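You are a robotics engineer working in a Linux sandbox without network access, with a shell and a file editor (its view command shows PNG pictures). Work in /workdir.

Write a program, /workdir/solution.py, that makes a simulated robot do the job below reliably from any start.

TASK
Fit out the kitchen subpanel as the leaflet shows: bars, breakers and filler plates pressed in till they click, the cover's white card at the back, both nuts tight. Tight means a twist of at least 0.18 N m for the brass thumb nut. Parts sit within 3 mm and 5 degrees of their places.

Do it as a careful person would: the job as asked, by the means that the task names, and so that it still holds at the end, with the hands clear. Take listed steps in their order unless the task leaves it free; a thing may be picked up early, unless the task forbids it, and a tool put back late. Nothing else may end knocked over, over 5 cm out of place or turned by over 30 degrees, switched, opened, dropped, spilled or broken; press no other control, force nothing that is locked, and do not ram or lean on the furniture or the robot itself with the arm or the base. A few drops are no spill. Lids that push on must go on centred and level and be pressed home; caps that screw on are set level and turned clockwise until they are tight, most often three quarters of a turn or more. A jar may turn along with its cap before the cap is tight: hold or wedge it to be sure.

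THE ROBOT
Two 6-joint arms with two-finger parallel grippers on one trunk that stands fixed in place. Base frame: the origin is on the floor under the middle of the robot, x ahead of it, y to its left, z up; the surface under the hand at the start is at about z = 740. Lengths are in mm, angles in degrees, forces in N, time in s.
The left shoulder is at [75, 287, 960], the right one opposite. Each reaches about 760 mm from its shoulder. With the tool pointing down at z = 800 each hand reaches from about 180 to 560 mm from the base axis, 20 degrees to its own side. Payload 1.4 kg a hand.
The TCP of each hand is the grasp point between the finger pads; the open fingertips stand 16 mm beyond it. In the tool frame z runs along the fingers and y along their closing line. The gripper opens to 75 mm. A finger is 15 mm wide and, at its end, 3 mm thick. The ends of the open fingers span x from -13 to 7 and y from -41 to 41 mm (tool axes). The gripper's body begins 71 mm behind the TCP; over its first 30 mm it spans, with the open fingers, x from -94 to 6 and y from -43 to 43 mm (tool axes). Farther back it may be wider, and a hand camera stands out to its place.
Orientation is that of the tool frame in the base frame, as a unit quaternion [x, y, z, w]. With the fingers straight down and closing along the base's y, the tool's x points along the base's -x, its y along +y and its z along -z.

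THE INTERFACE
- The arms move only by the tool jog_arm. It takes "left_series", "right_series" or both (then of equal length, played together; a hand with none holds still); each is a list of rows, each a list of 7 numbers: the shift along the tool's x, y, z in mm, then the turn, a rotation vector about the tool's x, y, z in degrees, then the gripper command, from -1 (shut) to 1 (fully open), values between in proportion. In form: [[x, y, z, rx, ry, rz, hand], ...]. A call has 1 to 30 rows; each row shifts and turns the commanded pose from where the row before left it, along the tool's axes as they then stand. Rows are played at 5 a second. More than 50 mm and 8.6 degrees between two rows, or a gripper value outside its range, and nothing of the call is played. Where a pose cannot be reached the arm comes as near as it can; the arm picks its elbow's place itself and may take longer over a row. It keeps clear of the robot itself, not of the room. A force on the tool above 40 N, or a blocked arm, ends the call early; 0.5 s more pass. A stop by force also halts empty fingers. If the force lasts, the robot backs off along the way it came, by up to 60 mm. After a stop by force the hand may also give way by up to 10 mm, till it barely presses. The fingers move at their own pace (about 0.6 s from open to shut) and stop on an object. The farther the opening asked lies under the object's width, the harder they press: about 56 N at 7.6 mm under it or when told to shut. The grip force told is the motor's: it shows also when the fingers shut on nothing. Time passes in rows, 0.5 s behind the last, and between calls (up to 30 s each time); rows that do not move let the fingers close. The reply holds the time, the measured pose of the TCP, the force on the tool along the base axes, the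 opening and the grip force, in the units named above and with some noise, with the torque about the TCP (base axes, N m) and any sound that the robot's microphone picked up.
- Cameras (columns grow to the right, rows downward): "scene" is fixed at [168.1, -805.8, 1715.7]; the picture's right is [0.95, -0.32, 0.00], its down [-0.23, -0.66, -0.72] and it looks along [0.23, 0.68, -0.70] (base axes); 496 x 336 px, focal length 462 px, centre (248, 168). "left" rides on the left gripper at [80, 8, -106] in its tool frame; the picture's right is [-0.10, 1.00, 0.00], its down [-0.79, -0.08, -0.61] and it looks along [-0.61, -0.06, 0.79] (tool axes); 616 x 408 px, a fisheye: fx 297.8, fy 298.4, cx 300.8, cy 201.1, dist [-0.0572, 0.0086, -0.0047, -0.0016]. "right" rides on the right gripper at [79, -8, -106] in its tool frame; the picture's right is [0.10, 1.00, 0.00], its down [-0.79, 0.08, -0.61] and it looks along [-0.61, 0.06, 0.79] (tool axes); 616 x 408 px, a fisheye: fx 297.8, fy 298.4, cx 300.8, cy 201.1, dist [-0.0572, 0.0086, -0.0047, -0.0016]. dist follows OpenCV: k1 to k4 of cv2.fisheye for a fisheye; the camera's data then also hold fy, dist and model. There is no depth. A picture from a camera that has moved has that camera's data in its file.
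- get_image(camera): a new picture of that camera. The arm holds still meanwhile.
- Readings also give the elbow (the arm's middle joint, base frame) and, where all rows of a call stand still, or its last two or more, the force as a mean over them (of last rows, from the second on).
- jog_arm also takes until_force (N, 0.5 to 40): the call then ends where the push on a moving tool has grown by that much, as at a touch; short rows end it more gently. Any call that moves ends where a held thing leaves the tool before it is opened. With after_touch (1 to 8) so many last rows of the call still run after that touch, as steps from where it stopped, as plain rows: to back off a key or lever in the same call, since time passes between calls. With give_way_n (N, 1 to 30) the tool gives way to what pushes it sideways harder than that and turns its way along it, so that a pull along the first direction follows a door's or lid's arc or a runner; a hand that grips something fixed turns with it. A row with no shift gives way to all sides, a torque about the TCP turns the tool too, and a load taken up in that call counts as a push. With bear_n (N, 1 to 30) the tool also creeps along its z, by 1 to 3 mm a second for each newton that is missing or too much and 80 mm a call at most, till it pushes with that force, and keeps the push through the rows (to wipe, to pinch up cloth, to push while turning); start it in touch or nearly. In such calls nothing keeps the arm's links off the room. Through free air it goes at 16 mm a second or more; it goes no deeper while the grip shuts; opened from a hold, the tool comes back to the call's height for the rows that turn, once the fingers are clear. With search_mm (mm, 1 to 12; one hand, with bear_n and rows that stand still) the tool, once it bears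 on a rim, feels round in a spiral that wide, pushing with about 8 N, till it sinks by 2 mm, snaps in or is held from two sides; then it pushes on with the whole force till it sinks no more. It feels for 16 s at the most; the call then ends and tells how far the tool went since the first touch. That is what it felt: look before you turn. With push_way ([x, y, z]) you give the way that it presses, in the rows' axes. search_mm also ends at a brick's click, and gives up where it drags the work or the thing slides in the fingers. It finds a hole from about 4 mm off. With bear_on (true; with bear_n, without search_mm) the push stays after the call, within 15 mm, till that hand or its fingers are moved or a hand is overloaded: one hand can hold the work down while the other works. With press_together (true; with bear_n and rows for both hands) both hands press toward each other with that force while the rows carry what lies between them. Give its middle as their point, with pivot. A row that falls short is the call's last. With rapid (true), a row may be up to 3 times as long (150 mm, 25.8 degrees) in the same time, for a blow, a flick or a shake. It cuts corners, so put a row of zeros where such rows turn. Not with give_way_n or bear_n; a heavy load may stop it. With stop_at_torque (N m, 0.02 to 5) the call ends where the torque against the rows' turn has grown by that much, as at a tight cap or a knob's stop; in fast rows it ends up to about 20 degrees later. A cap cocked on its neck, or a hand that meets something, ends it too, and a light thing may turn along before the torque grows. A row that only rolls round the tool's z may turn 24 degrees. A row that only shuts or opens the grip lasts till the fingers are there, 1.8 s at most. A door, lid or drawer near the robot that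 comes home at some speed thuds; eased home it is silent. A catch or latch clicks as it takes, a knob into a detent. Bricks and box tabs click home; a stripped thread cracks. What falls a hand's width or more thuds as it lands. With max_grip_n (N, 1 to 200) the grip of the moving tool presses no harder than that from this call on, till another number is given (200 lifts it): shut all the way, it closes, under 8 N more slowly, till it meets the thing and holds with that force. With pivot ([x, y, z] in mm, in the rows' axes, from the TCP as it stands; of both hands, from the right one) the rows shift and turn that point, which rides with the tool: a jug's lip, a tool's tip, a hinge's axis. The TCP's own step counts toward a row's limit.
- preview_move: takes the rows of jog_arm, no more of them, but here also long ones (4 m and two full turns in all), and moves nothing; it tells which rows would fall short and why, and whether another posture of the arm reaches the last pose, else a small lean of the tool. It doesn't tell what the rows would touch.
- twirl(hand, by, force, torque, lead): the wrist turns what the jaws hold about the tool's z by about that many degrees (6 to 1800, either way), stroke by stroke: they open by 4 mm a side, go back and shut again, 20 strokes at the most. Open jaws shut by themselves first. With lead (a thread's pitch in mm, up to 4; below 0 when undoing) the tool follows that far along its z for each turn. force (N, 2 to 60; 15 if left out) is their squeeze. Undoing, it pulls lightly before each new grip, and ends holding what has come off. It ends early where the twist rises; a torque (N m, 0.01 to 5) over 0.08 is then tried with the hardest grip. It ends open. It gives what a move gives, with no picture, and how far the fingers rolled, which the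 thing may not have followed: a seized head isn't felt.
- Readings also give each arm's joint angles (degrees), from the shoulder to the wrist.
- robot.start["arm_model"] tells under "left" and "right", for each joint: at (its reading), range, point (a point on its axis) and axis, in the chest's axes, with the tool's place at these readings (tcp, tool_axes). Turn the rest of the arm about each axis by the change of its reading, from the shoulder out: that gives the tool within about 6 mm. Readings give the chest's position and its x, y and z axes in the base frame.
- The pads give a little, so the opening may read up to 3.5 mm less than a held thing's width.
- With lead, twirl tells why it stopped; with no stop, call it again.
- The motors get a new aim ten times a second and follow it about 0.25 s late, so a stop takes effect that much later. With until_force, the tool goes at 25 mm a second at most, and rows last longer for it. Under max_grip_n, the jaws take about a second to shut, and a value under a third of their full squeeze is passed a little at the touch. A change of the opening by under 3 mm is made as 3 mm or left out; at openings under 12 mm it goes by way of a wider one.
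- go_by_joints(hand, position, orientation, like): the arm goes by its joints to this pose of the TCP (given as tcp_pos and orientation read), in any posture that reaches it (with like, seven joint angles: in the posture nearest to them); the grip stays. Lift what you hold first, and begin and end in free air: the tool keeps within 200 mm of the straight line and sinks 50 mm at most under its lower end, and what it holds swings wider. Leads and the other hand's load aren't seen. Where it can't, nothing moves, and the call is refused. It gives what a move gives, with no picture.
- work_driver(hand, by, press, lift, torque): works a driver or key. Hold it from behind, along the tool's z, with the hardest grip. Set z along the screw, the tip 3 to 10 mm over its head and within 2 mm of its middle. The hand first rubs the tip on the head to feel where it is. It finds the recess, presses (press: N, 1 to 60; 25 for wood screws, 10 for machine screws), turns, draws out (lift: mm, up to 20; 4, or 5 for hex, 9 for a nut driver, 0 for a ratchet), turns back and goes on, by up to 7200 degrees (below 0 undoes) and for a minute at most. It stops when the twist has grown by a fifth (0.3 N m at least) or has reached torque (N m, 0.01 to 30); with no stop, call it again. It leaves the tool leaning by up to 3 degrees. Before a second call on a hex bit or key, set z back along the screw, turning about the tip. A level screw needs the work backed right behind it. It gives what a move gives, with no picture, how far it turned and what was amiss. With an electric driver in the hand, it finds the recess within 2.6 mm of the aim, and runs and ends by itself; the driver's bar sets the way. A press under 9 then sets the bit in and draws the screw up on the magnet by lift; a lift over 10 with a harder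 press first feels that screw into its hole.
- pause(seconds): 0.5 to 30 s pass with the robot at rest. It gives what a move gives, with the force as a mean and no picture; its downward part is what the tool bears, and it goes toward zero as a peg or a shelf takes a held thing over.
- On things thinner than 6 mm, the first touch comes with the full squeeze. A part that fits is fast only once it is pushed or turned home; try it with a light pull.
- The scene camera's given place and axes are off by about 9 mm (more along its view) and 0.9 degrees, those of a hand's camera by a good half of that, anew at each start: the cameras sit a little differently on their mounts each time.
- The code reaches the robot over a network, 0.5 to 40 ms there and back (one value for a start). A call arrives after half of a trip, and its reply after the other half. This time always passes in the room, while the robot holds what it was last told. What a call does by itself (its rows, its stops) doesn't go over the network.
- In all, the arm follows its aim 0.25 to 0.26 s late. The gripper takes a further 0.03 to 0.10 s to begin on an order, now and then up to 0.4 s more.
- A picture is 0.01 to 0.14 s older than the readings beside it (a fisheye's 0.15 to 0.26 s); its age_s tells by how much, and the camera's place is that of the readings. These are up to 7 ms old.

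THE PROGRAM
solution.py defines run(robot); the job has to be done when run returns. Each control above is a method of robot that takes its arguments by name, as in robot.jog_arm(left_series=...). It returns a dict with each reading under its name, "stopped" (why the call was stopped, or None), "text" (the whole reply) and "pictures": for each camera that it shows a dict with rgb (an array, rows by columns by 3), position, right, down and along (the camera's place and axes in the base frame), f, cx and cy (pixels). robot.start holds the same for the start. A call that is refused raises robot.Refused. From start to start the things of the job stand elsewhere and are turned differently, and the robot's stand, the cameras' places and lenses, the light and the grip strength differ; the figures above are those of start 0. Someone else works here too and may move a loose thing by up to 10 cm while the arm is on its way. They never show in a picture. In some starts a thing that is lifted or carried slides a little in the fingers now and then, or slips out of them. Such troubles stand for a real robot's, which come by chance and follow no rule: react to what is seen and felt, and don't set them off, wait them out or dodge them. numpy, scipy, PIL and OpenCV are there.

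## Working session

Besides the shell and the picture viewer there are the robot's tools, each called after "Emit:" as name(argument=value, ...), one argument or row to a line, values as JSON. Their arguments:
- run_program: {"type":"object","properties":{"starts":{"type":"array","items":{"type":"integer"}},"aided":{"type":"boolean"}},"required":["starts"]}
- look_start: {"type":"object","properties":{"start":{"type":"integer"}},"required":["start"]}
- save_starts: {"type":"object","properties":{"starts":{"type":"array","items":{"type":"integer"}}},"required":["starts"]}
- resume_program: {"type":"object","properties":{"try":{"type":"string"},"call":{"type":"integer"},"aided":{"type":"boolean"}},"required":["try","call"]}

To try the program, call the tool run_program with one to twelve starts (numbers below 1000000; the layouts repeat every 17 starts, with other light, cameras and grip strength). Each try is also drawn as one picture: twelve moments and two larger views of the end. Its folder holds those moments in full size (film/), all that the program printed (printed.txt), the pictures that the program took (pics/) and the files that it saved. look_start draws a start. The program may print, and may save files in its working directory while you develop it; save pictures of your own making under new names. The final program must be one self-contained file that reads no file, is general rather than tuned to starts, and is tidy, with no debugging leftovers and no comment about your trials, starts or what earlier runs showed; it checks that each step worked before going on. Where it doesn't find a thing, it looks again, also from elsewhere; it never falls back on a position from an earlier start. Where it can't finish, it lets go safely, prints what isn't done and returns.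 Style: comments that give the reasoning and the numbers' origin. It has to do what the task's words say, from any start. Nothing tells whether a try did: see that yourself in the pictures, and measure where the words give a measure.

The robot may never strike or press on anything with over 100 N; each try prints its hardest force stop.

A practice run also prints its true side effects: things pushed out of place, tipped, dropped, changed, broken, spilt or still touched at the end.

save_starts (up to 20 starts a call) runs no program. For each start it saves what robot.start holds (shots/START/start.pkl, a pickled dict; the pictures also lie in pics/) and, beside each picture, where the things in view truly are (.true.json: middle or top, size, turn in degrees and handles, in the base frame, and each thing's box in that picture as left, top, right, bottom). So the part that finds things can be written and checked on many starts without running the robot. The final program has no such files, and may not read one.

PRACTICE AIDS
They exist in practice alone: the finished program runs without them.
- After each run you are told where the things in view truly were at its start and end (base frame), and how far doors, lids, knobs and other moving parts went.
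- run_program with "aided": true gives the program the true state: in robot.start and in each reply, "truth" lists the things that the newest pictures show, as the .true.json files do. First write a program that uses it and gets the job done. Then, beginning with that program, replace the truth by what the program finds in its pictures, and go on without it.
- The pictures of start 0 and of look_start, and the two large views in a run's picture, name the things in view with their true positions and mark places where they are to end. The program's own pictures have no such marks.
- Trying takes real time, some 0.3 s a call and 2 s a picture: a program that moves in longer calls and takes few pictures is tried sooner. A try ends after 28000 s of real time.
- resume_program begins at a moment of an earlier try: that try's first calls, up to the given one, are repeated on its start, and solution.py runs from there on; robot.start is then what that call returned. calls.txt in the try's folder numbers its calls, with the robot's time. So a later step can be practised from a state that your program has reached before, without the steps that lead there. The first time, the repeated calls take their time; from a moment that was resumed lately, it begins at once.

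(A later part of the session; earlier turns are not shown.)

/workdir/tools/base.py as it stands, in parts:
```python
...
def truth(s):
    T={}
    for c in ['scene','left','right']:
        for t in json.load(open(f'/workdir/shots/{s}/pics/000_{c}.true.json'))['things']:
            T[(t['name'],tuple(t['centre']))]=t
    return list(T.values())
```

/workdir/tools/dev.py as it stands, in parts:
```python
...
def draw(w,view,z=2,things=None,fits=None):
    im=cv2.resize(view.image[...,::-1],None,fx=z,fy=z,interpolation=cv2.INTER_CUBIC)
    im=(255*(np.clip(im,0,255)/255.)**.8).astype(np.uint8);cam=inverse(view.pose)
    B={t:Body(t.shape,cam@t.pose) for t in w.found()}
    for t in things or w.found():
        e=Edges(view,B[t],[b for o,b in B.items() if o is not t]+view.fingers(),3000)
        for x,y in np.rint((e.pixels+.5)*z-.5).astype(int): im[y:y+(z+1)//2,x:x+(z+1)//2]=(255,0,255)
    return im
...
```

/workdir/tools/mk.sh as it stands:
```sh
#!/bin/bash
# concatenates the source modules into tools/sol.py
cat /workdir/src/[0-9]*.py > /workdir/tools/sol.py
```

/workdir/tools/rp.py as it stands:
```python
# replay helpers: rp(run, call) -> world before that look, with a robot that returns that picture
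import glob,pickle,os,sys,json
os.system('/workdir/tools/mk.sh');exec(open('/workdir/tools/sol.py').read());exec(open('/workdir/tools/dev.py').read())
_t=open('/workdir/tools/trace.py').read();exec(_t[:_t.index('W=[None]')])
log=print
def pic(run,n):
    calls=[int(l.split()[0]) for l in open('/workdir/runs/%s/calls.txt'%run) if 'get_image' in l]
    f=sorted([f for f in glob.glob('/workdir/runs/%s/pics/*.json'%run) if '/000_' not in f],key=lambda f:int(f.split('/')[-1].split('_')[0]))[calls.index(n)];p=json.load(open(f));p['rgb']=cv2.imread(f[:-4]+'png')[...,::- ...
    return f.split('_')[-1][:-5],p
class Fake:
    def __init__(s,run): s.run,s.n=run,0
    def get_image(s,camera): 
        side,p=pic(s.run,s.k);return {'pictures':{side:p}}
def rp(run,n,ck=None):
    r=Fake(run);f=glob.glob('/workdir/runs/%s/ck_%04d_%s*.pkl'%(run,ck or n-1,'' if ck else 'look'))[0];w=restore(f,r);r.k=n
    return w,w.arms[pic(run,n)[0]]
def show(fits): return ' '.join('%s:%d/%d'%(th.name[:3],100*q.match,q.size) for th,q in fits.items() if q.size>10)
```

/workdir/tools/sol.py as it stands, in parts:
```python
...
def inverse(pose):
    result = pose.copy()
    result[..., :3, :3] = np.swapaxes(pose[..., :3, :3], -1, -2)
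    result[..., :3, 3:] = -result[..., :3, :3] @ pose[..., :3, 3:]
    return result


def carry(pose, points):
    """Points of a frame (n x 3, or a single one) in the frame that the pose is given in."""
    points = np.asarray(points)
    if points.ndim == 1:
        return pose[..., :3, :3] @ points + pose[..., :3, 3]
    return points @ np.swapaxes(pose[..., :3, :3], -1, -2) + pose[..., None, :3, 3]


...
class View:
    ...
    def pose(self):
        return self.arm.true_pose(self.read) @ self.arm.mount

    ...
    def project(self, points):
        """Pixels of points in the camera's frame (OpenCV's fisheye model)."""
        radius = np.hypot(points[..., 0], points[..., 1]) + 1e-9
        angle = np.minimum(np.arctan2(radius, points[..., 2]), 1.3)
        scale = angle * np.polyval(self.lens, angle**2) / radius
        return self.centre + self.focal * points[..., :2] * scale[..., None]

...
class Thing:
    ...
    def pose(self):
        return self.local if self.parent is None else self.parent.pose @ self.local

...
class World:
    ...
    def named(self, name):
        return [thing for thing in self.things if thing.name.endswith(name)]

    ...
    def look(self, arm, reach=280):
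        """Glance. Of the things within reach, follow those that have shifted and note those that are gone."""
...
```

```bash
cd /workdir/runs/033_start72; grep -v "^    look\|turned" log.txt | sed -n '/INSTALL nut/,$p' | cut -c1-200 | head -70
```

```text
INSTALL nut [868 t1382 c280] 419MB
  plan 0.0s nut [624. -26. 749.] yaw92 tilt84 right fam6 tilt54>30 skew0 FINAL
  take [868 t1382 c281]
    down [-1.   0.3  0.8 -0.4 -0.4  0.1] [0. 1. 2.]
      ! 878 stopped in row 5 (right hand): the held thing left the tool; the commanded pose is now the measured one 
 SETBACK [879 t1405 c283] the nut slipped out of the fingers
 RECOVER [880 t1406 c283] ['nut']
   choose True nut [595. -64. 748.] yaw26 tilt180
  plan 3.0s nut [595. -64. 748.] yaw26 tilt180 None
  plan 0.0s nut [ 556. -311.  756.] yaw-101 tilt2 right fam2 tilt2>0 skew0 FINAL
  take [887 t1418 c291]
    down [ 0.1  0.3  0.3 -0.1 -0.1 -0.2] [-1.  0.  0.]
  took True w25.4/25.2 [-0.4 -0.1 -0.5 -0.1  1.4 -0. ]
  plan 0.0s nut [ 554. -311.  853.] yaw-100 tilt2 right fam-1 tilt1>1 skew0 FINAL
  insert [896 t1438 c294] tilt1
  stroke left 28 tilt10 z20.2
    down [ 0.7 -0.4  0.1  0.1  0.1  0.2] [-1.  0. -0.]
      ! 975 stopped in row 21 (left hand): the torque grew by the amount asked; the commanded pose is now the measured one 
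      ! 981 stopped in row 3 (left hand): the torque grew by the amount asked; the commanded pose is now the measured one 
INSTALL nut [983 t1648 c308] 419MB
  plan 2.7s nut [595. -64. 748.] yaw28 tilt179 None
   choose True nut [596. -63. 748.] yaw-158 tilt180
 SETBACK [991 t1668 c315] no way to bring a nut to its place
  plan 2.6s nut [596. -63. 748.] yaw-158 tilt180 None
   choose True nut [596. -64. 748.] yaw-173 tilt180
 SETBACK [997 t1684 c322] no way to bring a nut to its place
  plan 3.0s nut [596. -64. 748.] yaw-173 tilt180 None
   choose True nut [595. -65. 748.] yaw-146 tilt180
 SETBACK [1003 t1702 c328] no way to bring a nut to its place
  plan 2.7s nut [595. -65. 748.] yaw-146 tilt180 None
   choose True nut [595. -64. 748.] yaw-156 tilt180
 SETBACK [1009 t1719 c335] no way to bring a nut to its place
FAILED INSTALL nut
INSTALL nut [1009 t1719 c335] 419MB
  plan 2.7s nut [595. -64. 748.] yaw-156 tilt180 None
   choose True nut [595. -65. 748.] yaw-134 tilt180
 SETBACK [1015 t1736 c341] no way to bring a nut to its place
  plan 2.9s nut [595. -65. 748.] yaw-134 tilt180 None
   choose True nut [595. -65. 748.] yaw-114 tilt180
 SETBACK [1021 t1752 c348] no way to bring a nut to its place
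  plan 2.6s nut [595. -65. 748.] yaw-114 tilt180 None
   choose True nut [595. -64. 748.] yaw-151 tilt180
 SETBACK [1027 t1769 c354] no way to bring a nut to its place
  plan 2.9s nut [595. -64. 748.] yaw-151 tilt180 None
   choose True nut [595. -64. 748.] yaw23 tilt180
 SETBACK [1033 t1786 c361] no way to bring a nut to its place
  plan 3.0s nut [595. -64. 748.] yaw23 tilt180 None
   choose True nut [595. -64. 748.] yaw-138 tilt180
 SETBACK [1039 t1803 c367] no way to bring a nut to its place
  plan 3.0s nut [595. -64. 748.] yaw-138 tilt180 None
   choose True nut [595. -65. 748.] yaw-174 tilt180
 SETBACK [1045 t1820 c374] no way to bring a nut to its place
FAILED INSTALL nut
INSTALL nut [1045 t1820 c374] 419MB
  plan 2.8s nut [595. -65. 748.] yaw-174 tilt180 None
   choose True nut [594. -64. 748.] yaw-143 tilt180
 SETBACK [1051 t1837 c381] no way to bring a nut to its place
  plan 2.5s nut [594. -64. 748.] yaw-143 tilt180 None
   choose True nut [595. -64. 748.] yaw138 tilt180
 SETBACK [1057 t1854 c387] no way to bring a nut to its place
  plan 2.7s nut [595. -64. 748.] yaw138 tilt180 None
   choose True nut [595. -64. 748.] yaw-36 tilt180
 SETBACK [1063 t1871 c394] no way to bring a nut to its place
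  plan 2.6s nut [595. -64. 748.] yaw-36 tilt180 None
   choose True nut [595. -64. 748.] yaw-24 tilt180
 SETBACK [1069 t1888 c400] no way to bring a nut to its place
  plan 2.3s nut [595. -64. 748.] yaw-24 tilt180 None
   choose True nut [595. -64. 748.] yaw105 tilt180
 SETBACK [1075 t1904 c406] no way to bring a nut to its place
  plan 2.7s nut [595. -64. 748.] yaw105 tilt180 None
```

```bash
cd /workdir/runs/033_start74; grep -v "^    look\|turned" log.txt | sed -n '/INSTALL nut/,$p' | cut -c1-200 | head -70; grep -B30 "doesn't go home" log.txt | cut -c1-200 | tail -32
```

```text
INSTALL nut [382 t596 c169] 403MB
  plan 0.0s nut [536. -29. 751.] yaw114 tilt54 right fam1 tilt26>30 skew0 FINAL
  take [382 t596 c170]
    down [ 1.1  2.2  2.4 -0.4 -0.1  0.1] [ 2.  1. -0.]
  took True w26.5/25.2 [ 0.5  0.3 -1.6  0.1 -0.   0.1]
  plan 0.0s nut [526. -36. 859.] yaw111 tilt53 right fam-1 tilt25>30 skew0 FINAL
  insert [394 t620 c174] tilt30
 SETBACK [506 t726 c194] it doesn't go home
  plan 0.8s nut [290. 226. 836.] yaw-71 tilt1 right fam-1 tilt30>30 skew0 [428.  92. 797.] up1.0
  set_down [506 t726 c196]
    down [ 4.   0.4 -3.6 -0.1  1.  -0.2] [ 0. -1.  4.]
    follow nut
  lies nut [422.  87. 805.] yaw-88 tilt0 [ 5.  -6.6 -0.1 -0.  -0.   0. ]
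  plan 0.0s nut [422.  87. 805.] yaw-88 tilt0 left fam8 tilt0>0 skew0 FINAL
  take [520 t744 c200]
    down [ 0.8 -0.6 -0.   0.   0.1 -0. ] [-0. -0.  1.]
  took True w25.7/25.2 [-1.5  0.6  0.2  0.4 -0.3 -0. ]
  plan 0.0s nut [417.  86. 855.] yaw-87 tilt0 left fam-1 tilt0>1 skew0 FINAL
  insert [532 t764 c204] tilt1
 RECOVER [586 t820 c218] ['nut']
    follow nut
    follow nut
    follow nut
  plan 0.0s nut [287. 215. 809.] yaw-73 tilt2 left fam10 tilt2>0 skew0 FINAL
  take [592 t834 c222]
    reconsider True nut [287. 215. 809.] yaw-73 tilt2 by 0/0
  took False w39.3/25.2 False
 RECOVER [594 t841 c223] ['nut']
    follow nut
    follow nut
  plan 0.0s nut [288. 216. 804.] yaw-102 tilt2 left fam11 tilt2>0 skew0 FINAL
  take [600 t852 c227]
    down [ 0.5 -0.3 -0.3  0.2 -0.2  0.1] [-0. -0.  0.]
  took True w25.6/25.2 [-0.7  0.1  0.7 -0.  -0.2 -0. ]
  plan 0.0s nut [288. 216. 857.] yaw-103 tilt1 left fam-1 tilt1>0 skew0 FINAL
  insert [609 t864 c231] tilt0
 RECOVER [639 t901 c240] ['nut']
    follow nut
    follow nut
   choose True nut [291. 218. 804.] yaw27 tilt180
  plan 3.0s nut [291. 218. 804.] yaw27 tilt180 None
  plan 0.0s nut [ 456. -270.  757.] yaw-151 tilt3 None
   choose True nut [ 456. -270.  757.] yaw-52 tilt0
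   choose True nut [291. 218. 804.] yaw-105 tilt180
 SETBACK [659 t948 c255] no way to bring a nut to its place
  plan 3.3s nut [291. 218. 804.] yaw-105 tilt180 None
  plan 0.0s nut [ 456. -270.  757.] yaw-52 tilt0 None
   choose True nut [ 456. -270.  756.] yaw-14 tilt0
   choose True nut [290. 218. 804.] yaw-75 tilt180
 SETBACK [673 t985 c267] no way to bring a nut to its place
  plan 3.2s nut [290. 218. 804.] yaw-75 tilt180 None
  plan 0.0s nut [ 456. -270.  756.] yaw-14 tilt0 None
   choose True nut [ 456. -269.  756.] yaw-153 tilt0
   choose True nut [291. 218. 804.] yaw60 tilt180
 SETBACK [687 t1021 c279] no way to bring a nut to its place
FAILED INSTALL nut
INSTALL nut [687 t1021 c279] 419MB
  plan 3.3s nut [291. 218. 804.] yaw60 tilt180 None
  plan 0.0s nut [ 456. -269.  756.] yaw-153 tilt0 right fam4 tilt10>10 skew0 FINAL
  take [687 t1021 c284]
    down [ 0.8  0.2  0.3  0.1 -0.1 -0.1] [-0. -0.  1.]
  took True w25.5/25.2 [-1.8  0.1 -0.6  0.1 -0.4  0. ]
  plan 0.0s nut [ 454. -270.  853.] yaw-153 tilt1 right fam-1 tilt10>11 skew0 FINAL
  insert [697 t1043 c286] tilt11
  stroke left 28 tilt10 z20.2
    down [ 0.5 -0.4  0.5 -0.1 -0.2  0.2] [-2.  1. -1.]
      ! 795 stopped in row 22 (left hand): the torque grew by the amount asked; the commanded pose is now the measured one 
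      ! 801 stopped in row 3 (left hand): the torque grew by the amount asked; the commanded pose is now the measured one 
INSTALL nut [803 t1278 c306] 419MB
  plan 2.8s nut [291. 218. 804.] yaw62 tilt179 None
    look 437 r d0.5/0.2 nut:46/28 hand[-0.1  0.4  0.2 -0.1 -0.1 -0. ] rel[-0.2  1.3 25.3  0.3  0.2 -0.1] F[ 0.  1. -0.] TRUE[-1.2  2.6 25.7] 66.0/135
    look 439 r d0.3/0.1 nut:45/28 hand[ 0.2 -0.3 -0.1  0.1  0.   0. ] rel[-0.9 -2.1 21.5 -0.1 -0.2 -0. ] F[-1. -2. -1.] TRUE[-1.4 -0.4 21.7] 66.0/134
    look 441 r d0.2/0.0 nut:41/28 hand[-0.2 -0.   0.1 -0.   0.  -0. ] rel[-1.4 -1.2 19.5 -0.  -0.1 -0.1] F[-1. -2. -0.] TRUE[-2.3  0.7 19.7] 65.0/134
    look 443 r d0.3/0.1 nut:42/28 hand[ 0.2 -0.1  0.1  0.   0.   0. ] rel[-2.3 -0.9 15.2  0.5  0.6 -0. ] F[ 1.  1. -0.] TRUE[-3.3  0.8 15.7] 66.0/135
    look 445 r d0.4/0.1 nut:43/28 hand[-0.1 -0.  -0.   0.  -0.1 -0. ] rel[-5.4  3.   8.5  1.   1.1  0.2] F[ 1. -0.  2.] TRUE[-7.2  3.1  8.7] 66.0/136
    look 449 r d1.4/0.2 nut:44/28 hand[-0.   0.2 -0.1 -0.  -0.  -0. ] rel[-2.4  0.3 26.   0.2  0.5  0.1] F[ 0.  1. -0.] TRUE[-3.3  1.7 26.7] 66.0/135
    look 451 r d0.5/0.1 nut:44/28 hand[-0.  -0.1 -0.2 -0.   0.1  0. ] rel[-2.5  1.7 26.   0.3  0.   0.1] F[-5. -8. -1.] TRUE[-4.1  3.8 26.7] 66.0/134
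    look 453 r d0.7/0.1 nut:46/28 hand[ 0.1  0.   0.1  0.  -0.1  0. ] rel[-0.2 -0.6 20.1 -0.2 -0.2  0.2] F[ 0.  0. -0.] TRUE[-1.3  1.6 20.7] 66.0/134
    look 455 r d0.5/0.2 nut:41/28 hand[-0.3  0.1  0.  -0.  -0.  -0. ] rel[-1.2  0.8 18.4  0.1 -0.  -0.2] F[ 0.  0. -1.] TRUE[-2.2  2.7 18.7] 65.0/134
    look 457 r d0.5/0.1 nut:41/27 hand[ 0.  -0.1  0.1  0.  -0.1  0. ] rel[-6.7  5.6  7.6  1.4  1.5  0. ] F[-1. -0.  0.] TRUE[-9.   5.3  7.7] 65.0/136
    look 461 r d0.7/0.1 nut:44/28 hand[ 0.1 -0.1 -0.1  0.   0.1  0. ] rel[ 0.3 -0.2 26.   0.5 -0.2  0.3] F[ 2.  1. -1.] TRUE[-1.3  1.6 26.7] 66.0/134
    look 463 r d0.3/0.1 nut:44/29 hand[-0.1 -0.1 -0.   0.  -0.   0. ] rel[ 1.6 -1.4 21.9 -0.   0.  -0.1] F[-1.  0. -1.] TRUE[ 0.7  1.4 22.7] 65.0/134
    look 465 r d0.2/0.0 nut:45/28 hand[ 0.2  0.4  0.1 -0.1 -0.  -0. ] rel[ 0.6  0.1 21.7  0.5  0.3 -0.1] F[-1.  0.  0.] TRUE[-0.2  2.5 21.7] 65.0/134
    look 467 r d0.5/0.1 nut:44/29 hand[-0.2 -0.3 -0.   0.1  0.   0. ] rel[ 0.6 -0.3 20.1  0.1  0.  -0.1] F[-1. -2. -1.] TRUE[-0.2  2.5 19.7] 65.0/134
    look 469 r d0.4/0.1 nut:45/29 hand[ 0.   0.1  0.1  0.  -0.1  0. ] rel[ 0.5  0.1 17.2  0.2  0.1 -0.1] F[-0. -0. -0.] TRUE[-0.2  2.5 17.7] 65.0/134
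    look 471 r d0.3/0.2 nut:41/28 hand[ 0.   0.2  0.  -0.1  0.  -0. ] rel[-3.7  2.3  7.6  0.6  1.9  0. ] F[-1. -0.  2.] TRUE[-5.2  2.9  7.7] 65.0/136
    look 475 r d1.0/0.1 nut:48/29 hand[-0.1 -0.1 -0.1  0.   0.   0. ] rel[-0.2  3.  25.8  0.5  0.6 -0.1] F[-0.  0. -1.] TRUE[-2.   4.6 25.7] 65.0/134
    look 477 r d0.1/0.0 nut:45/28 hand[-0.   0.   0.   0.  -0.1  0. ] rel[ 1.7  1.6 23.9  0.3  0.2  0.3] F[ 0.  1. -0.] TRUE[-0.1  3.5 23.7] 66.0/134
    look 479 r d0.3/0.1 nut:45/28 hand[-0.1 -0.1 -0.1 -0.   0.   0. ] rel[ 2.5  1.4 20.6  0.2 -0.3  0. ] F[ 0. -0. -0.] TRUE[ 1.   4.4 20.7] 65.0/134
    look 481 r d0.3/0.0 nut:44/28 hand[ 0.   0.1  0.  -0.   0.  -0. ] rel[ 2.   2.  17.5 -0.1 -0.1  0.1] F[ 0. -1. -1.] TRUE[-0.   4.5 17.7] 65.0/134
    look 483 r d0.3/0.1 nut:39/28 hand[ 0.2  0.   0.2  0.  -0.   0. ] rel[-3.3  9.   8.1  1.7  1.7  0. ] F[0. 0. 2.] TRUE[-6.5 10.1  8.7] 65.0/136
    look 487 r d2.4/0.3 nut:47/29 hand[-0.2  0.  -0.2 -0.   0.  -0. ] rel[ 2.1  2.1 24.9  0.6  0.4 -0.7] F[ 2.  1. -1.] TRUE[ 1.   4.4 25.7] 65.0/134
    look 489 r d0.3/0.0 nut:44/27 hand[-0.1 -0.2 -0.2 -0.   0.1  0. ] rel[-4.5 -2.8 26.6  0.5  0.1  0.2] F[-1. -1.  1.] TRUE[-4.6 -2.1 27.7] 65.0/134
    look 491 r d1.4/0.2 nut:48/30 hand[ 0.4  0.2  0.1  0.  -0.1  0. ] rel[-3.7 -3.4 21.   0.  -0.2  0.2] F[-0.  1. -0.] TRUE[-3.6 -2.2 21.7] 65.0/133
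    look 493 r d0.7/0.1 nut:47/29 hand[-0.2 -0.   0.  -0.   0.  -0. ] rel[-2.9 -3.8 17.7 -0.1 -0.3  0.2] F[-1. -1. -0.] TRUE[-2.6 -2.3 17.7] 65.0/133
    look 496 r d1.0/0.2 nut:47/28 hand[-0.   0.3  0.2 -0.  -0.1 -0. ] rel[-1.5 -0.2 34.   0.3  0.3 -0.4] F[-1. -2.  1.] TRUE[-3.3  1.7 33.7] 65.0/134
    look 498 r d0.6/0.1 nut:47/27 hand[-0.2 -0.1 -0.2 -0.   0.2  0. ] rel[-1.8  0.  27.4  0.4  0.3 -0.1] F[ 0.  0. -0.] TRUE[-2.3  1.7 27.7] 65.0/134
    look 500 r d0.4/0.1 nut:45/27 hand[-0.1 -0.1 -0.   0.1 -0.1  0. ] rel[-1.2 -1.6 21.6 -0.2 -0.2  0.1] F[0. 0. 0.] TRUE[-2.3  0.7 21.7] 65.0/133
    look 502 r d0.5/0.1 nut:46/27 hand[ 0.3  0.1  0.1 -0.  -0.1 -0. ] rel[-1.6 -1.5 16.1  0.1  0.1  0.1] F[ 1.  2. -0.] TRUE[-2.4 -0.3 16.7] 65.0/134
    look 504 r d0.7/0.1 nut:44/28 hand[ 0.2 -0.1  0.1  0.   0.1  0. ] rel[-6.8  3.6  8.8  1.5  1.3  0. ] F[0. 0. 1.] TRUE[-9.1  3.3  8.7] 65.0/135
 SETBACK [506 t726 c194] it doesn't go home
```

```bash
cd /workdir/runs; grep -v "turned" 033_start74/log.txt | sed -n '/INSTALL nut \[803/,$p' | grep -v "^    look" | cut -c1-160 | head -40; for r in 033_start72 033_start74; do grep "choose.*nut" $r/log.txt | head -3; grep -m1 -A9 "INSTALL nut" $r/log.txt | cut -c1-170; done; grep -h "choose True nut" 0{27,29,30,32}_start{4,6,23}/log.txt 2>/dev/null | head; cd ../tools; python3 -c "
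from base import truth
for k in range(17): print(k,[(t['centre'],t['tilt']) for t in truth(k) if 'nut' in t['name']])"
```

```text
INSTALL nut [803 t1278 c306] 419MB
  plan 2.8s nut [291. 218. 804.] yaw62 tilt179 None
   choose True nut [291. 218. 804.] yaw60 tilt180
 SETBACK [810 t1297 c313] no way to bring a nut to its place
  plan 3.5s nut [291. 218. 804.] yaw60 tilt180 None
   choose True nut [291. 218. 805.] yaw56 tilt180
 SETBACK [816 t1315 c322] no way to bring a nut to its place
  plan 3.4s nut [291. 218. 805.] yaw56 tilt180 None
   choose True nut [291. 219. 798.] yaw45 tilt1
 SETBACK [822 t1334 c329] no way to bring a nut to its place
  plan 0.0s nut [291. 219. 798.] yaw45 tilt1 left fam2 tilt1>0 skew0 FINAL
  take [822 t1334 c331]
    down [ 0.4  0.5  0.3 -0.1  0.4 -0.1] [ 1. -0.  0.]
  took True w25.4/25.2 [-0.3  0.1 -0.2  0.3 -1.4 -0. ]
  plan 0.0s nut [289. 217. 859.] yaw43 tilt2 left fam-1 tilt2>1 skew0 FINAL
  insert [831 t1347 c334] tilt1
 RECOVER [848 t1365 c338] ['nut']
   choose True nut [283. 172. 809.] yaw-117 tilt90
  plan 0.8s nut [283. 172. 809.] yaw-117 tilt90 left fam12 tilt5>5 skew0 [361. -56. 760.] up0.0
  take [854 t1379 c344]
    down [-0.3 -1.   0.6  0.4  0.1  0.2] [0. 0. 0.]
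  took True w16.4/16.7 [-0.2  0.1 -1.1  0.1 -0.2 -0.2]
  plan 0.8s nut [280. 172. 861.] yaw-112 tilt89 left fam-1 tilt5>5 skew0 [361. -56. 760.] up0.0
  set_down [863 t1396 c348]
    down [ 0.3 -0.1 -1.4 -0.2  0.1 -0.3] [ 0. -1.  1.]
    follow nut
  lies nut [349. -54. 760.] yaw-63 tilt90 [-2.   7.4  2.   0.  -0.  -0. ]
  plan 0.7s nut [349. -54. 760.] yaw-63 tilt90 left fam1 tilt40>50 skew0 [420.  13. 797.] up1.0
  take [875 t1413 c352]
    down [-0.9 -0.9 -0.5  0.   0.1  0.1] [-1. -0.  0.]
  took True w25.0/25.2 [ 2.8 -0.5  1.5  0.2 -0.6 -0.1]
  plan 0.5s nut [347. -48. 860.] yaw-59 tilt89 left fam-1 tilt40>49 skew0 [420.  13. 796.] up1.0
  set_down [884 t1429 c356]
    down [-0.5 -0.2  0.5 -0.   0.2 -0.3] [-2. -1. -1.]
  lies nut [419.  15. 805.] yaw103 tilt0 [ 2.3  0.5 -0.  -0.  -0.2  3. ]
  plan 0.1s nut [419.  15. 805.] yaw103 tilt0 left fam8 tilt0>0 skew0 FINAL
  take [895 t1447 c360]
    down [ 0.2 -0.   1.3 -0.   0.1 -0. ] [ 0. -1.  0.]
  took True w25.4/25.2 [ 1.4  0.1  0.2  0.4  0.8 -0. ]
  plan 0.0s nut [417.  17. 852.] yaw106 tilt1 left fam-1 tilt1>1 skew0 FINAL
   choose True nut [ 557. -310.  757.] yaw-98 tilt0
   choose True nut [623. -26. 752.] yaw86 tilt90
   choose True nut [595. -64. 748.] yaw26 tilt180
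INSTALL nut [868 t1382 c280] 419MB
  plan 0.0s nut [624. -26. 749.] yaw92 tilt84 right fam6 tilt54>30 skew0 FINAL
  take [868 t1382 c281]
    look 871 r d2.2/0.3 enc:70/44 nut:49/15 
    look 873 r d1.4/0.3 enc:71/167 nut:34/27 
    down [-1.   0.3  0.8 -0.4 -0.4  0.1] [0. 1. 2.]
      ! 878 stopped in row 5 (right hand): the held thing left the tool; the commanded pose is now the measured one 
 SETBACK [879 t1405 c283] the nut slipped out of the fingers
 RECOVER [880 t1406 c283] ['nut']
    look 883 r d0.4/0.2  
   choose True nut [ 456. -269.  757.] yaw-155 tilt0
   choose True nut [536. -30. 752.] yaw111 tilt54
   choose True nut [291. 218. 804.] yaw27 tilt180
INSTALL nut [382 t596 c169] 403MB
  plan 0.0s nut [536. -29. 751.] yaw114 tilt54 right fam1 tilt26>30 skew0 FINAL
  take [382 t596 c170]
    look 385 r d1.2/0.3 enc:61/59 nut:48/37 
    look 387 r d0.9/0.2 lea:48/146 cov:40/82 enc:74/54 nut:37/28 
    down [ 1.1  2.2  2.4 -0.4 -0.1  0.1] [ 2.  1. -0.]
    look 394 r d0.8/0.2 enc:66/68 nut:53/30 hand[-1.7 -0.2  0.1 -0.1 -0.2  0. ]
  took True w26.5/25.2 [ 0.5  0.3 -1.6  0.1 -0.   0.1]
  plan 0.0s nut [526. -36. 859.] yaw111 tilt53 right fam-1 tilt25>30 skew0 FINAL
  insert [394 t620 c174] tilt30
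   choose True nut [ 557. -309.  757.] yaw-25 tilt0
   choose True nut [621. -25. 748.] yaw87 tilt0
   choose True nut [ 458. -262.  757.] yaw157 tilt0
   choose True nut [535. -24. 754.] yaw-3 tilt90
   choose True nut [ 459. -264.  757.] yaw-97 tilt0
   choose True nut [536. -25. 753.] yaw-3 tilt90
0 [([580.0, -249.0, 757.0], 0), ([691.0, 27.0, 748.0], 0)]
1 [([497.0, -312.0, 757.0], 0), ([544.0, 5.0, 748.0], 0)]
2 [([474.0, -211.0, 757.0], 0), ([517.0, -7.0, 757.0], 0)]
3 [([600.0, -285.0, 757.0], 0), ([623.0, -80.0, 752.0], 53)]
4 [([571.0, -314.0, 757.0], 0), ([637.0, -31.0, 748.0], 0)]
5 [([474.0, -241.0, 757.0], 0), ([540.0, -18.0, 748.0], 0)]
6 [([451.0, -257.0, 757.0], 0), ([527.0, -20.0, 753.0], 90)]
7 [([565.0, -148.0, 757.0], 0), ([646.0, 75.0, 753.0], 90)]
8 [([573.0, -210.0, 757.0], 0), ([623.0, -30.0, 757.0], 0)]
9 [([462.0, -185.0, 757.0], 0), ([523.0, -30.0, 757.0], 0)]
10 [([523.0, -110.0, 757.0], 0), ([613.0, 112.0, 748.0], 0)]
11 [([523.0, -210.0, 757.0], 0), ([573.0, -30.0, 757.0], 0)]
12 [([523.0, -110.0, 757.0], 0), ([573.0, 70.0, 757.0], 0)]
13 [([563.0, -156.0, 757.0], 0), ([683.0, 152.0, 748.0], 0)]
14 [([573.0, -110.0, 757.0], 0), ([664.0, 163.0, 748.0], 0)]
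15 [([478.0, -250.0, 757.0], 0), ([556.0, 22.0, 748.0], 0)]
16 [([573.0, -160.0, 757.0], 0), ([623.0, 20.0, 757.0], 0)]
```

```bash
cd /workdir/tools; cat > t69.py <<'E'
exec(open('rp.py').read())
T=[]
for run,n in (('033_start72',871),('033_start72',873),('033_start74',385),('033_start74',387),('033_start74',394),('033_start74',451)):
    w,arm=rp(run,n);w.look(arm);v=w.view
    th=min(w.named('nut'),key=lambda t:np.linalg.norm(t.middle-arm.pose[:3,3]))
    c=v.project(carry(inverse(v.pose),th.middle)).astype(int);z=6;r=45
    raw=cv2.resize(pic(run,n)[1]['rgb'][...,::-1],None,fx=z,fy=z,interpolation=cv2.INTER_CUBIC);ov=draw(w,v,z,[th])
    T.append(np.vstack([im[(c[1]-r)*z:(c[1]+r)*z,(c[0]-r)*z:(c[0]+r)*z] for im in (raw,ov)])[::2,::2])
cv2.imwrite('/workdir/v/a.png',np.hstack(T))
E
python3 t69.py
```

```text
Traceback (most recent call last):
  File "/workdir/tools/t69.py", line 9, in <module>
    cv2.imwrite('/workdir/v/a.png',np.hstack(T))
                                   ~~~~~~~~~^^^
ValueError: all the input array dimensions except for the concatenation axis must match exactly, but along dimension 0, the array at index 0 has size 0 and the array at index 1 has size 540
```

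View /workdir/v/a.png

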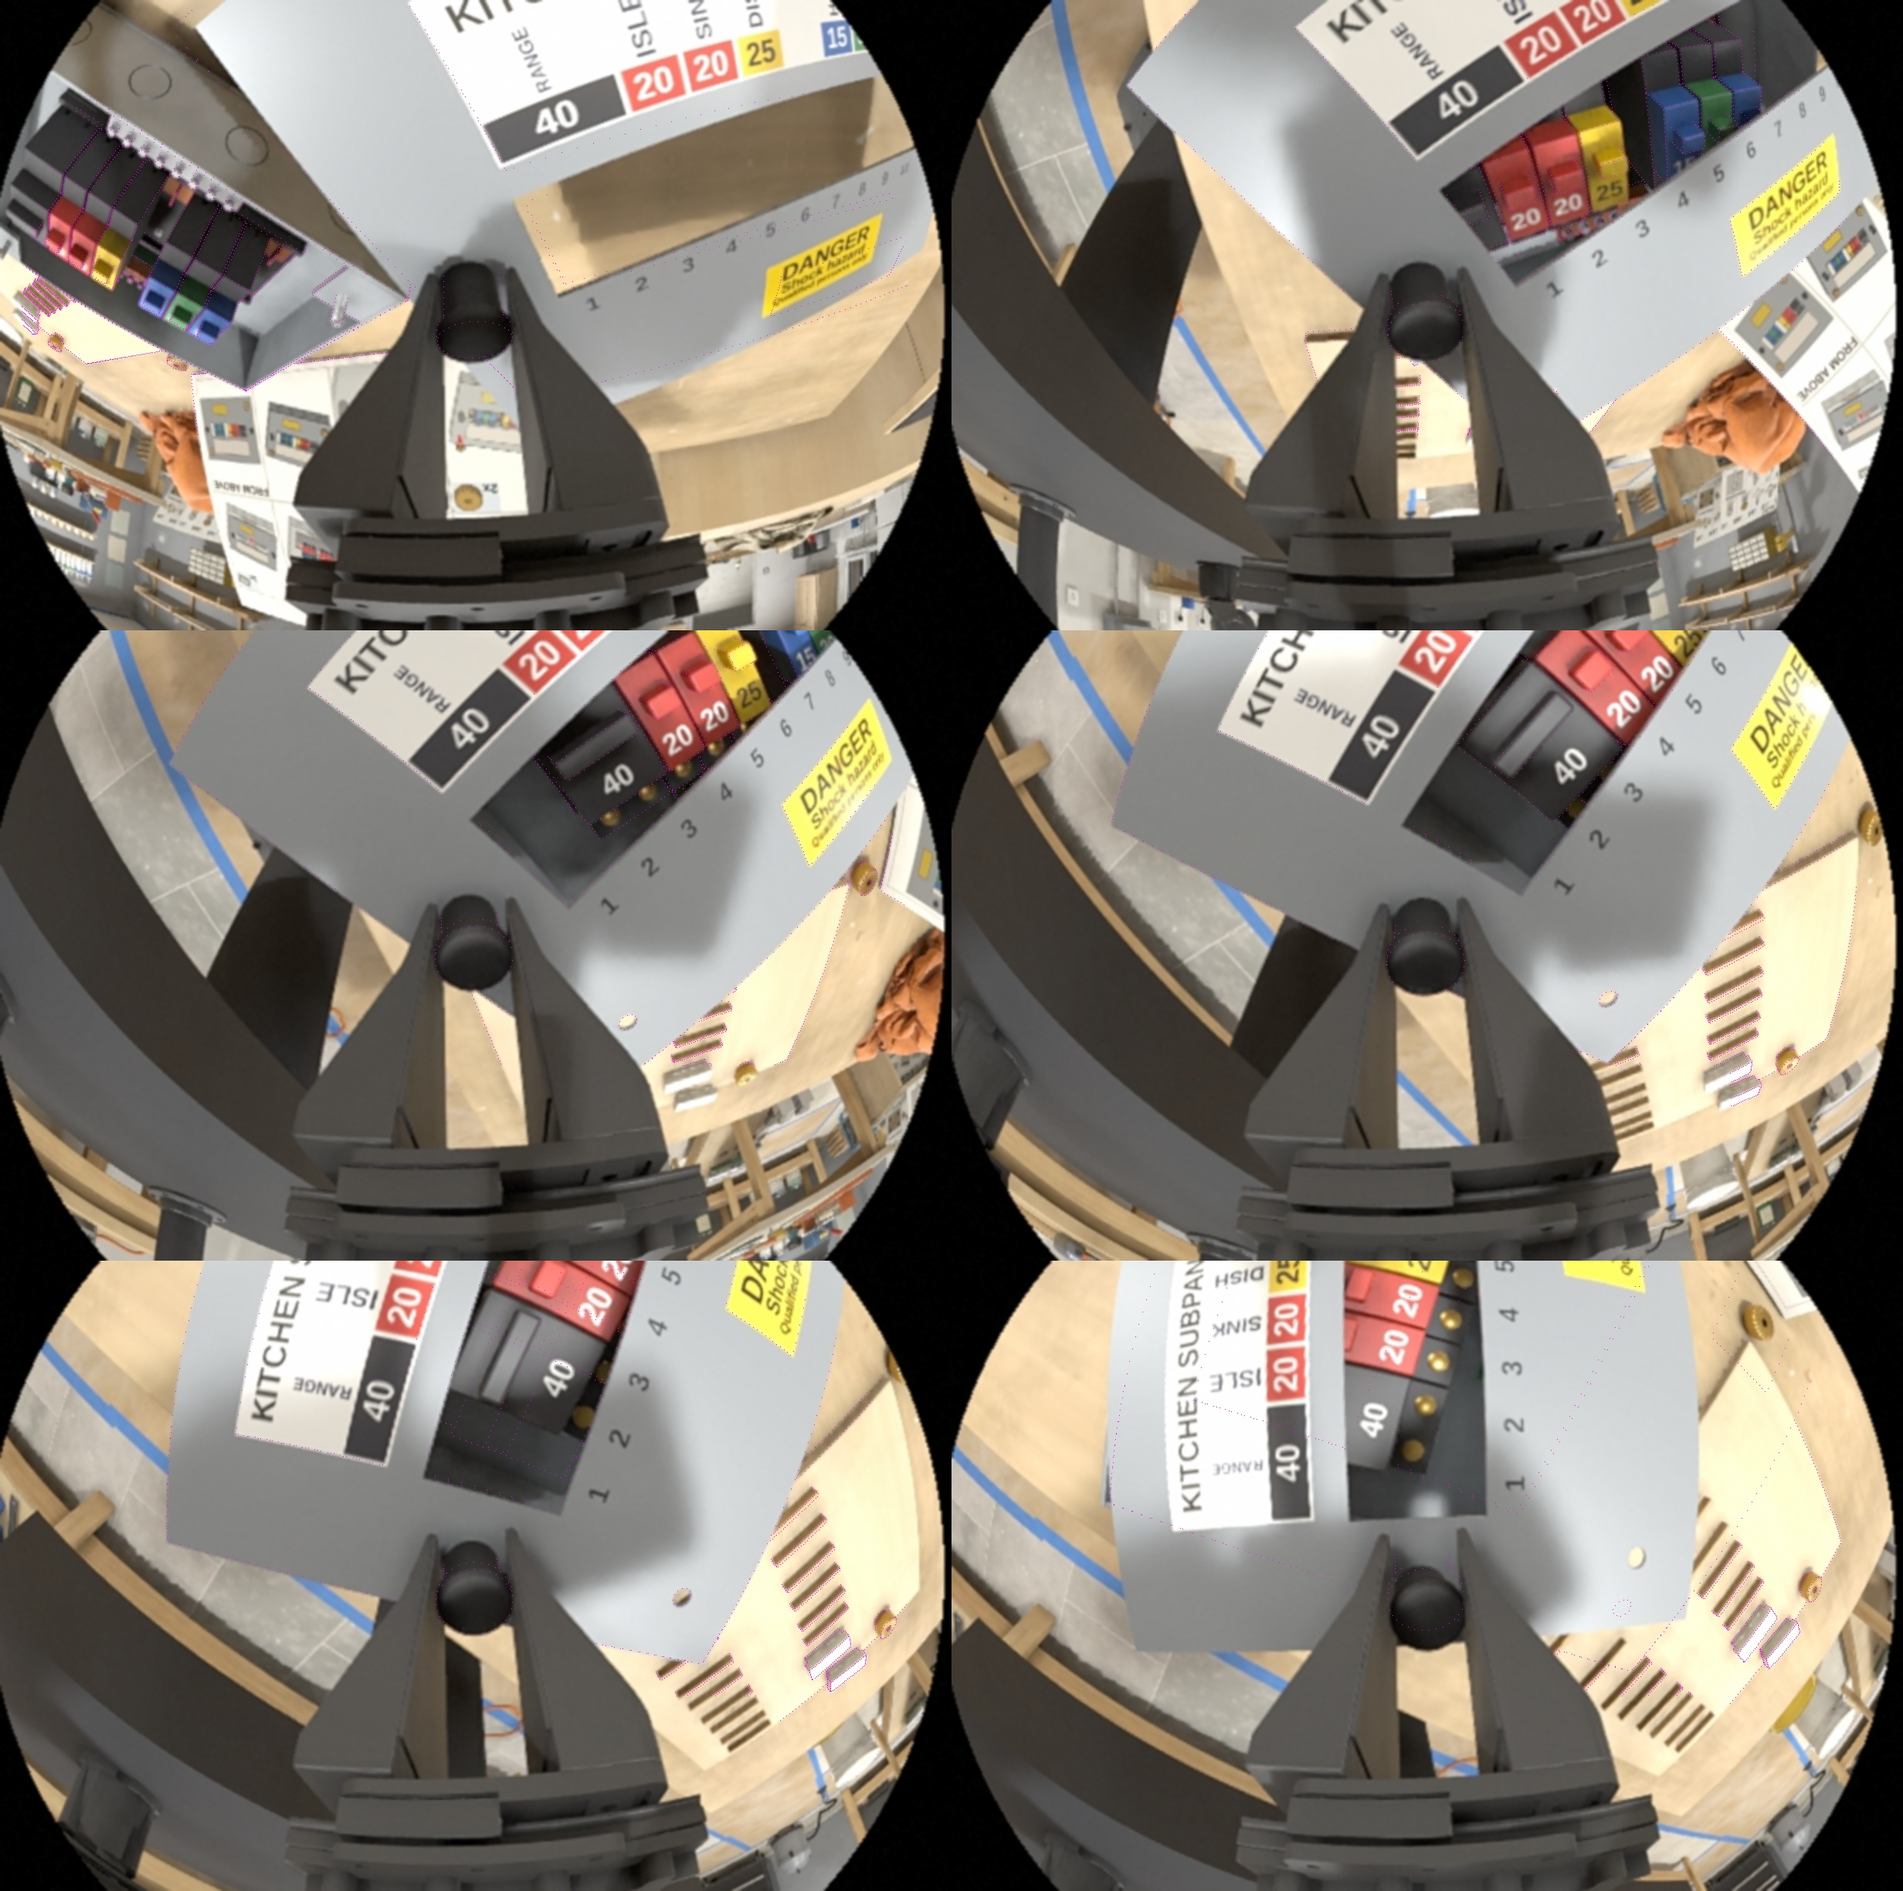

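```bash
cd /workdir/tools; sed -i 's/T.append(np.vstack(\[im\[.*/T.append(np.vstack([cv2.getRectSubPix(im,(2*r*z,2*r*z),(float(c[0]*z),float(c[1]*z))) for im in (raw,ov)])[::2,::2]);print(n,c,np.linalg.norm(th.middle-v.pose[:3,3]).round())/' t69.py; rm ../v/a.png; python3 t69.py
```

```text
871 [307   0] 184.0
873 [293 122] 152.0
385 [331  65] 224.0
387 [314 140] 166.0
394 [298 185] 144.0
451 [298 185] 144.0
```

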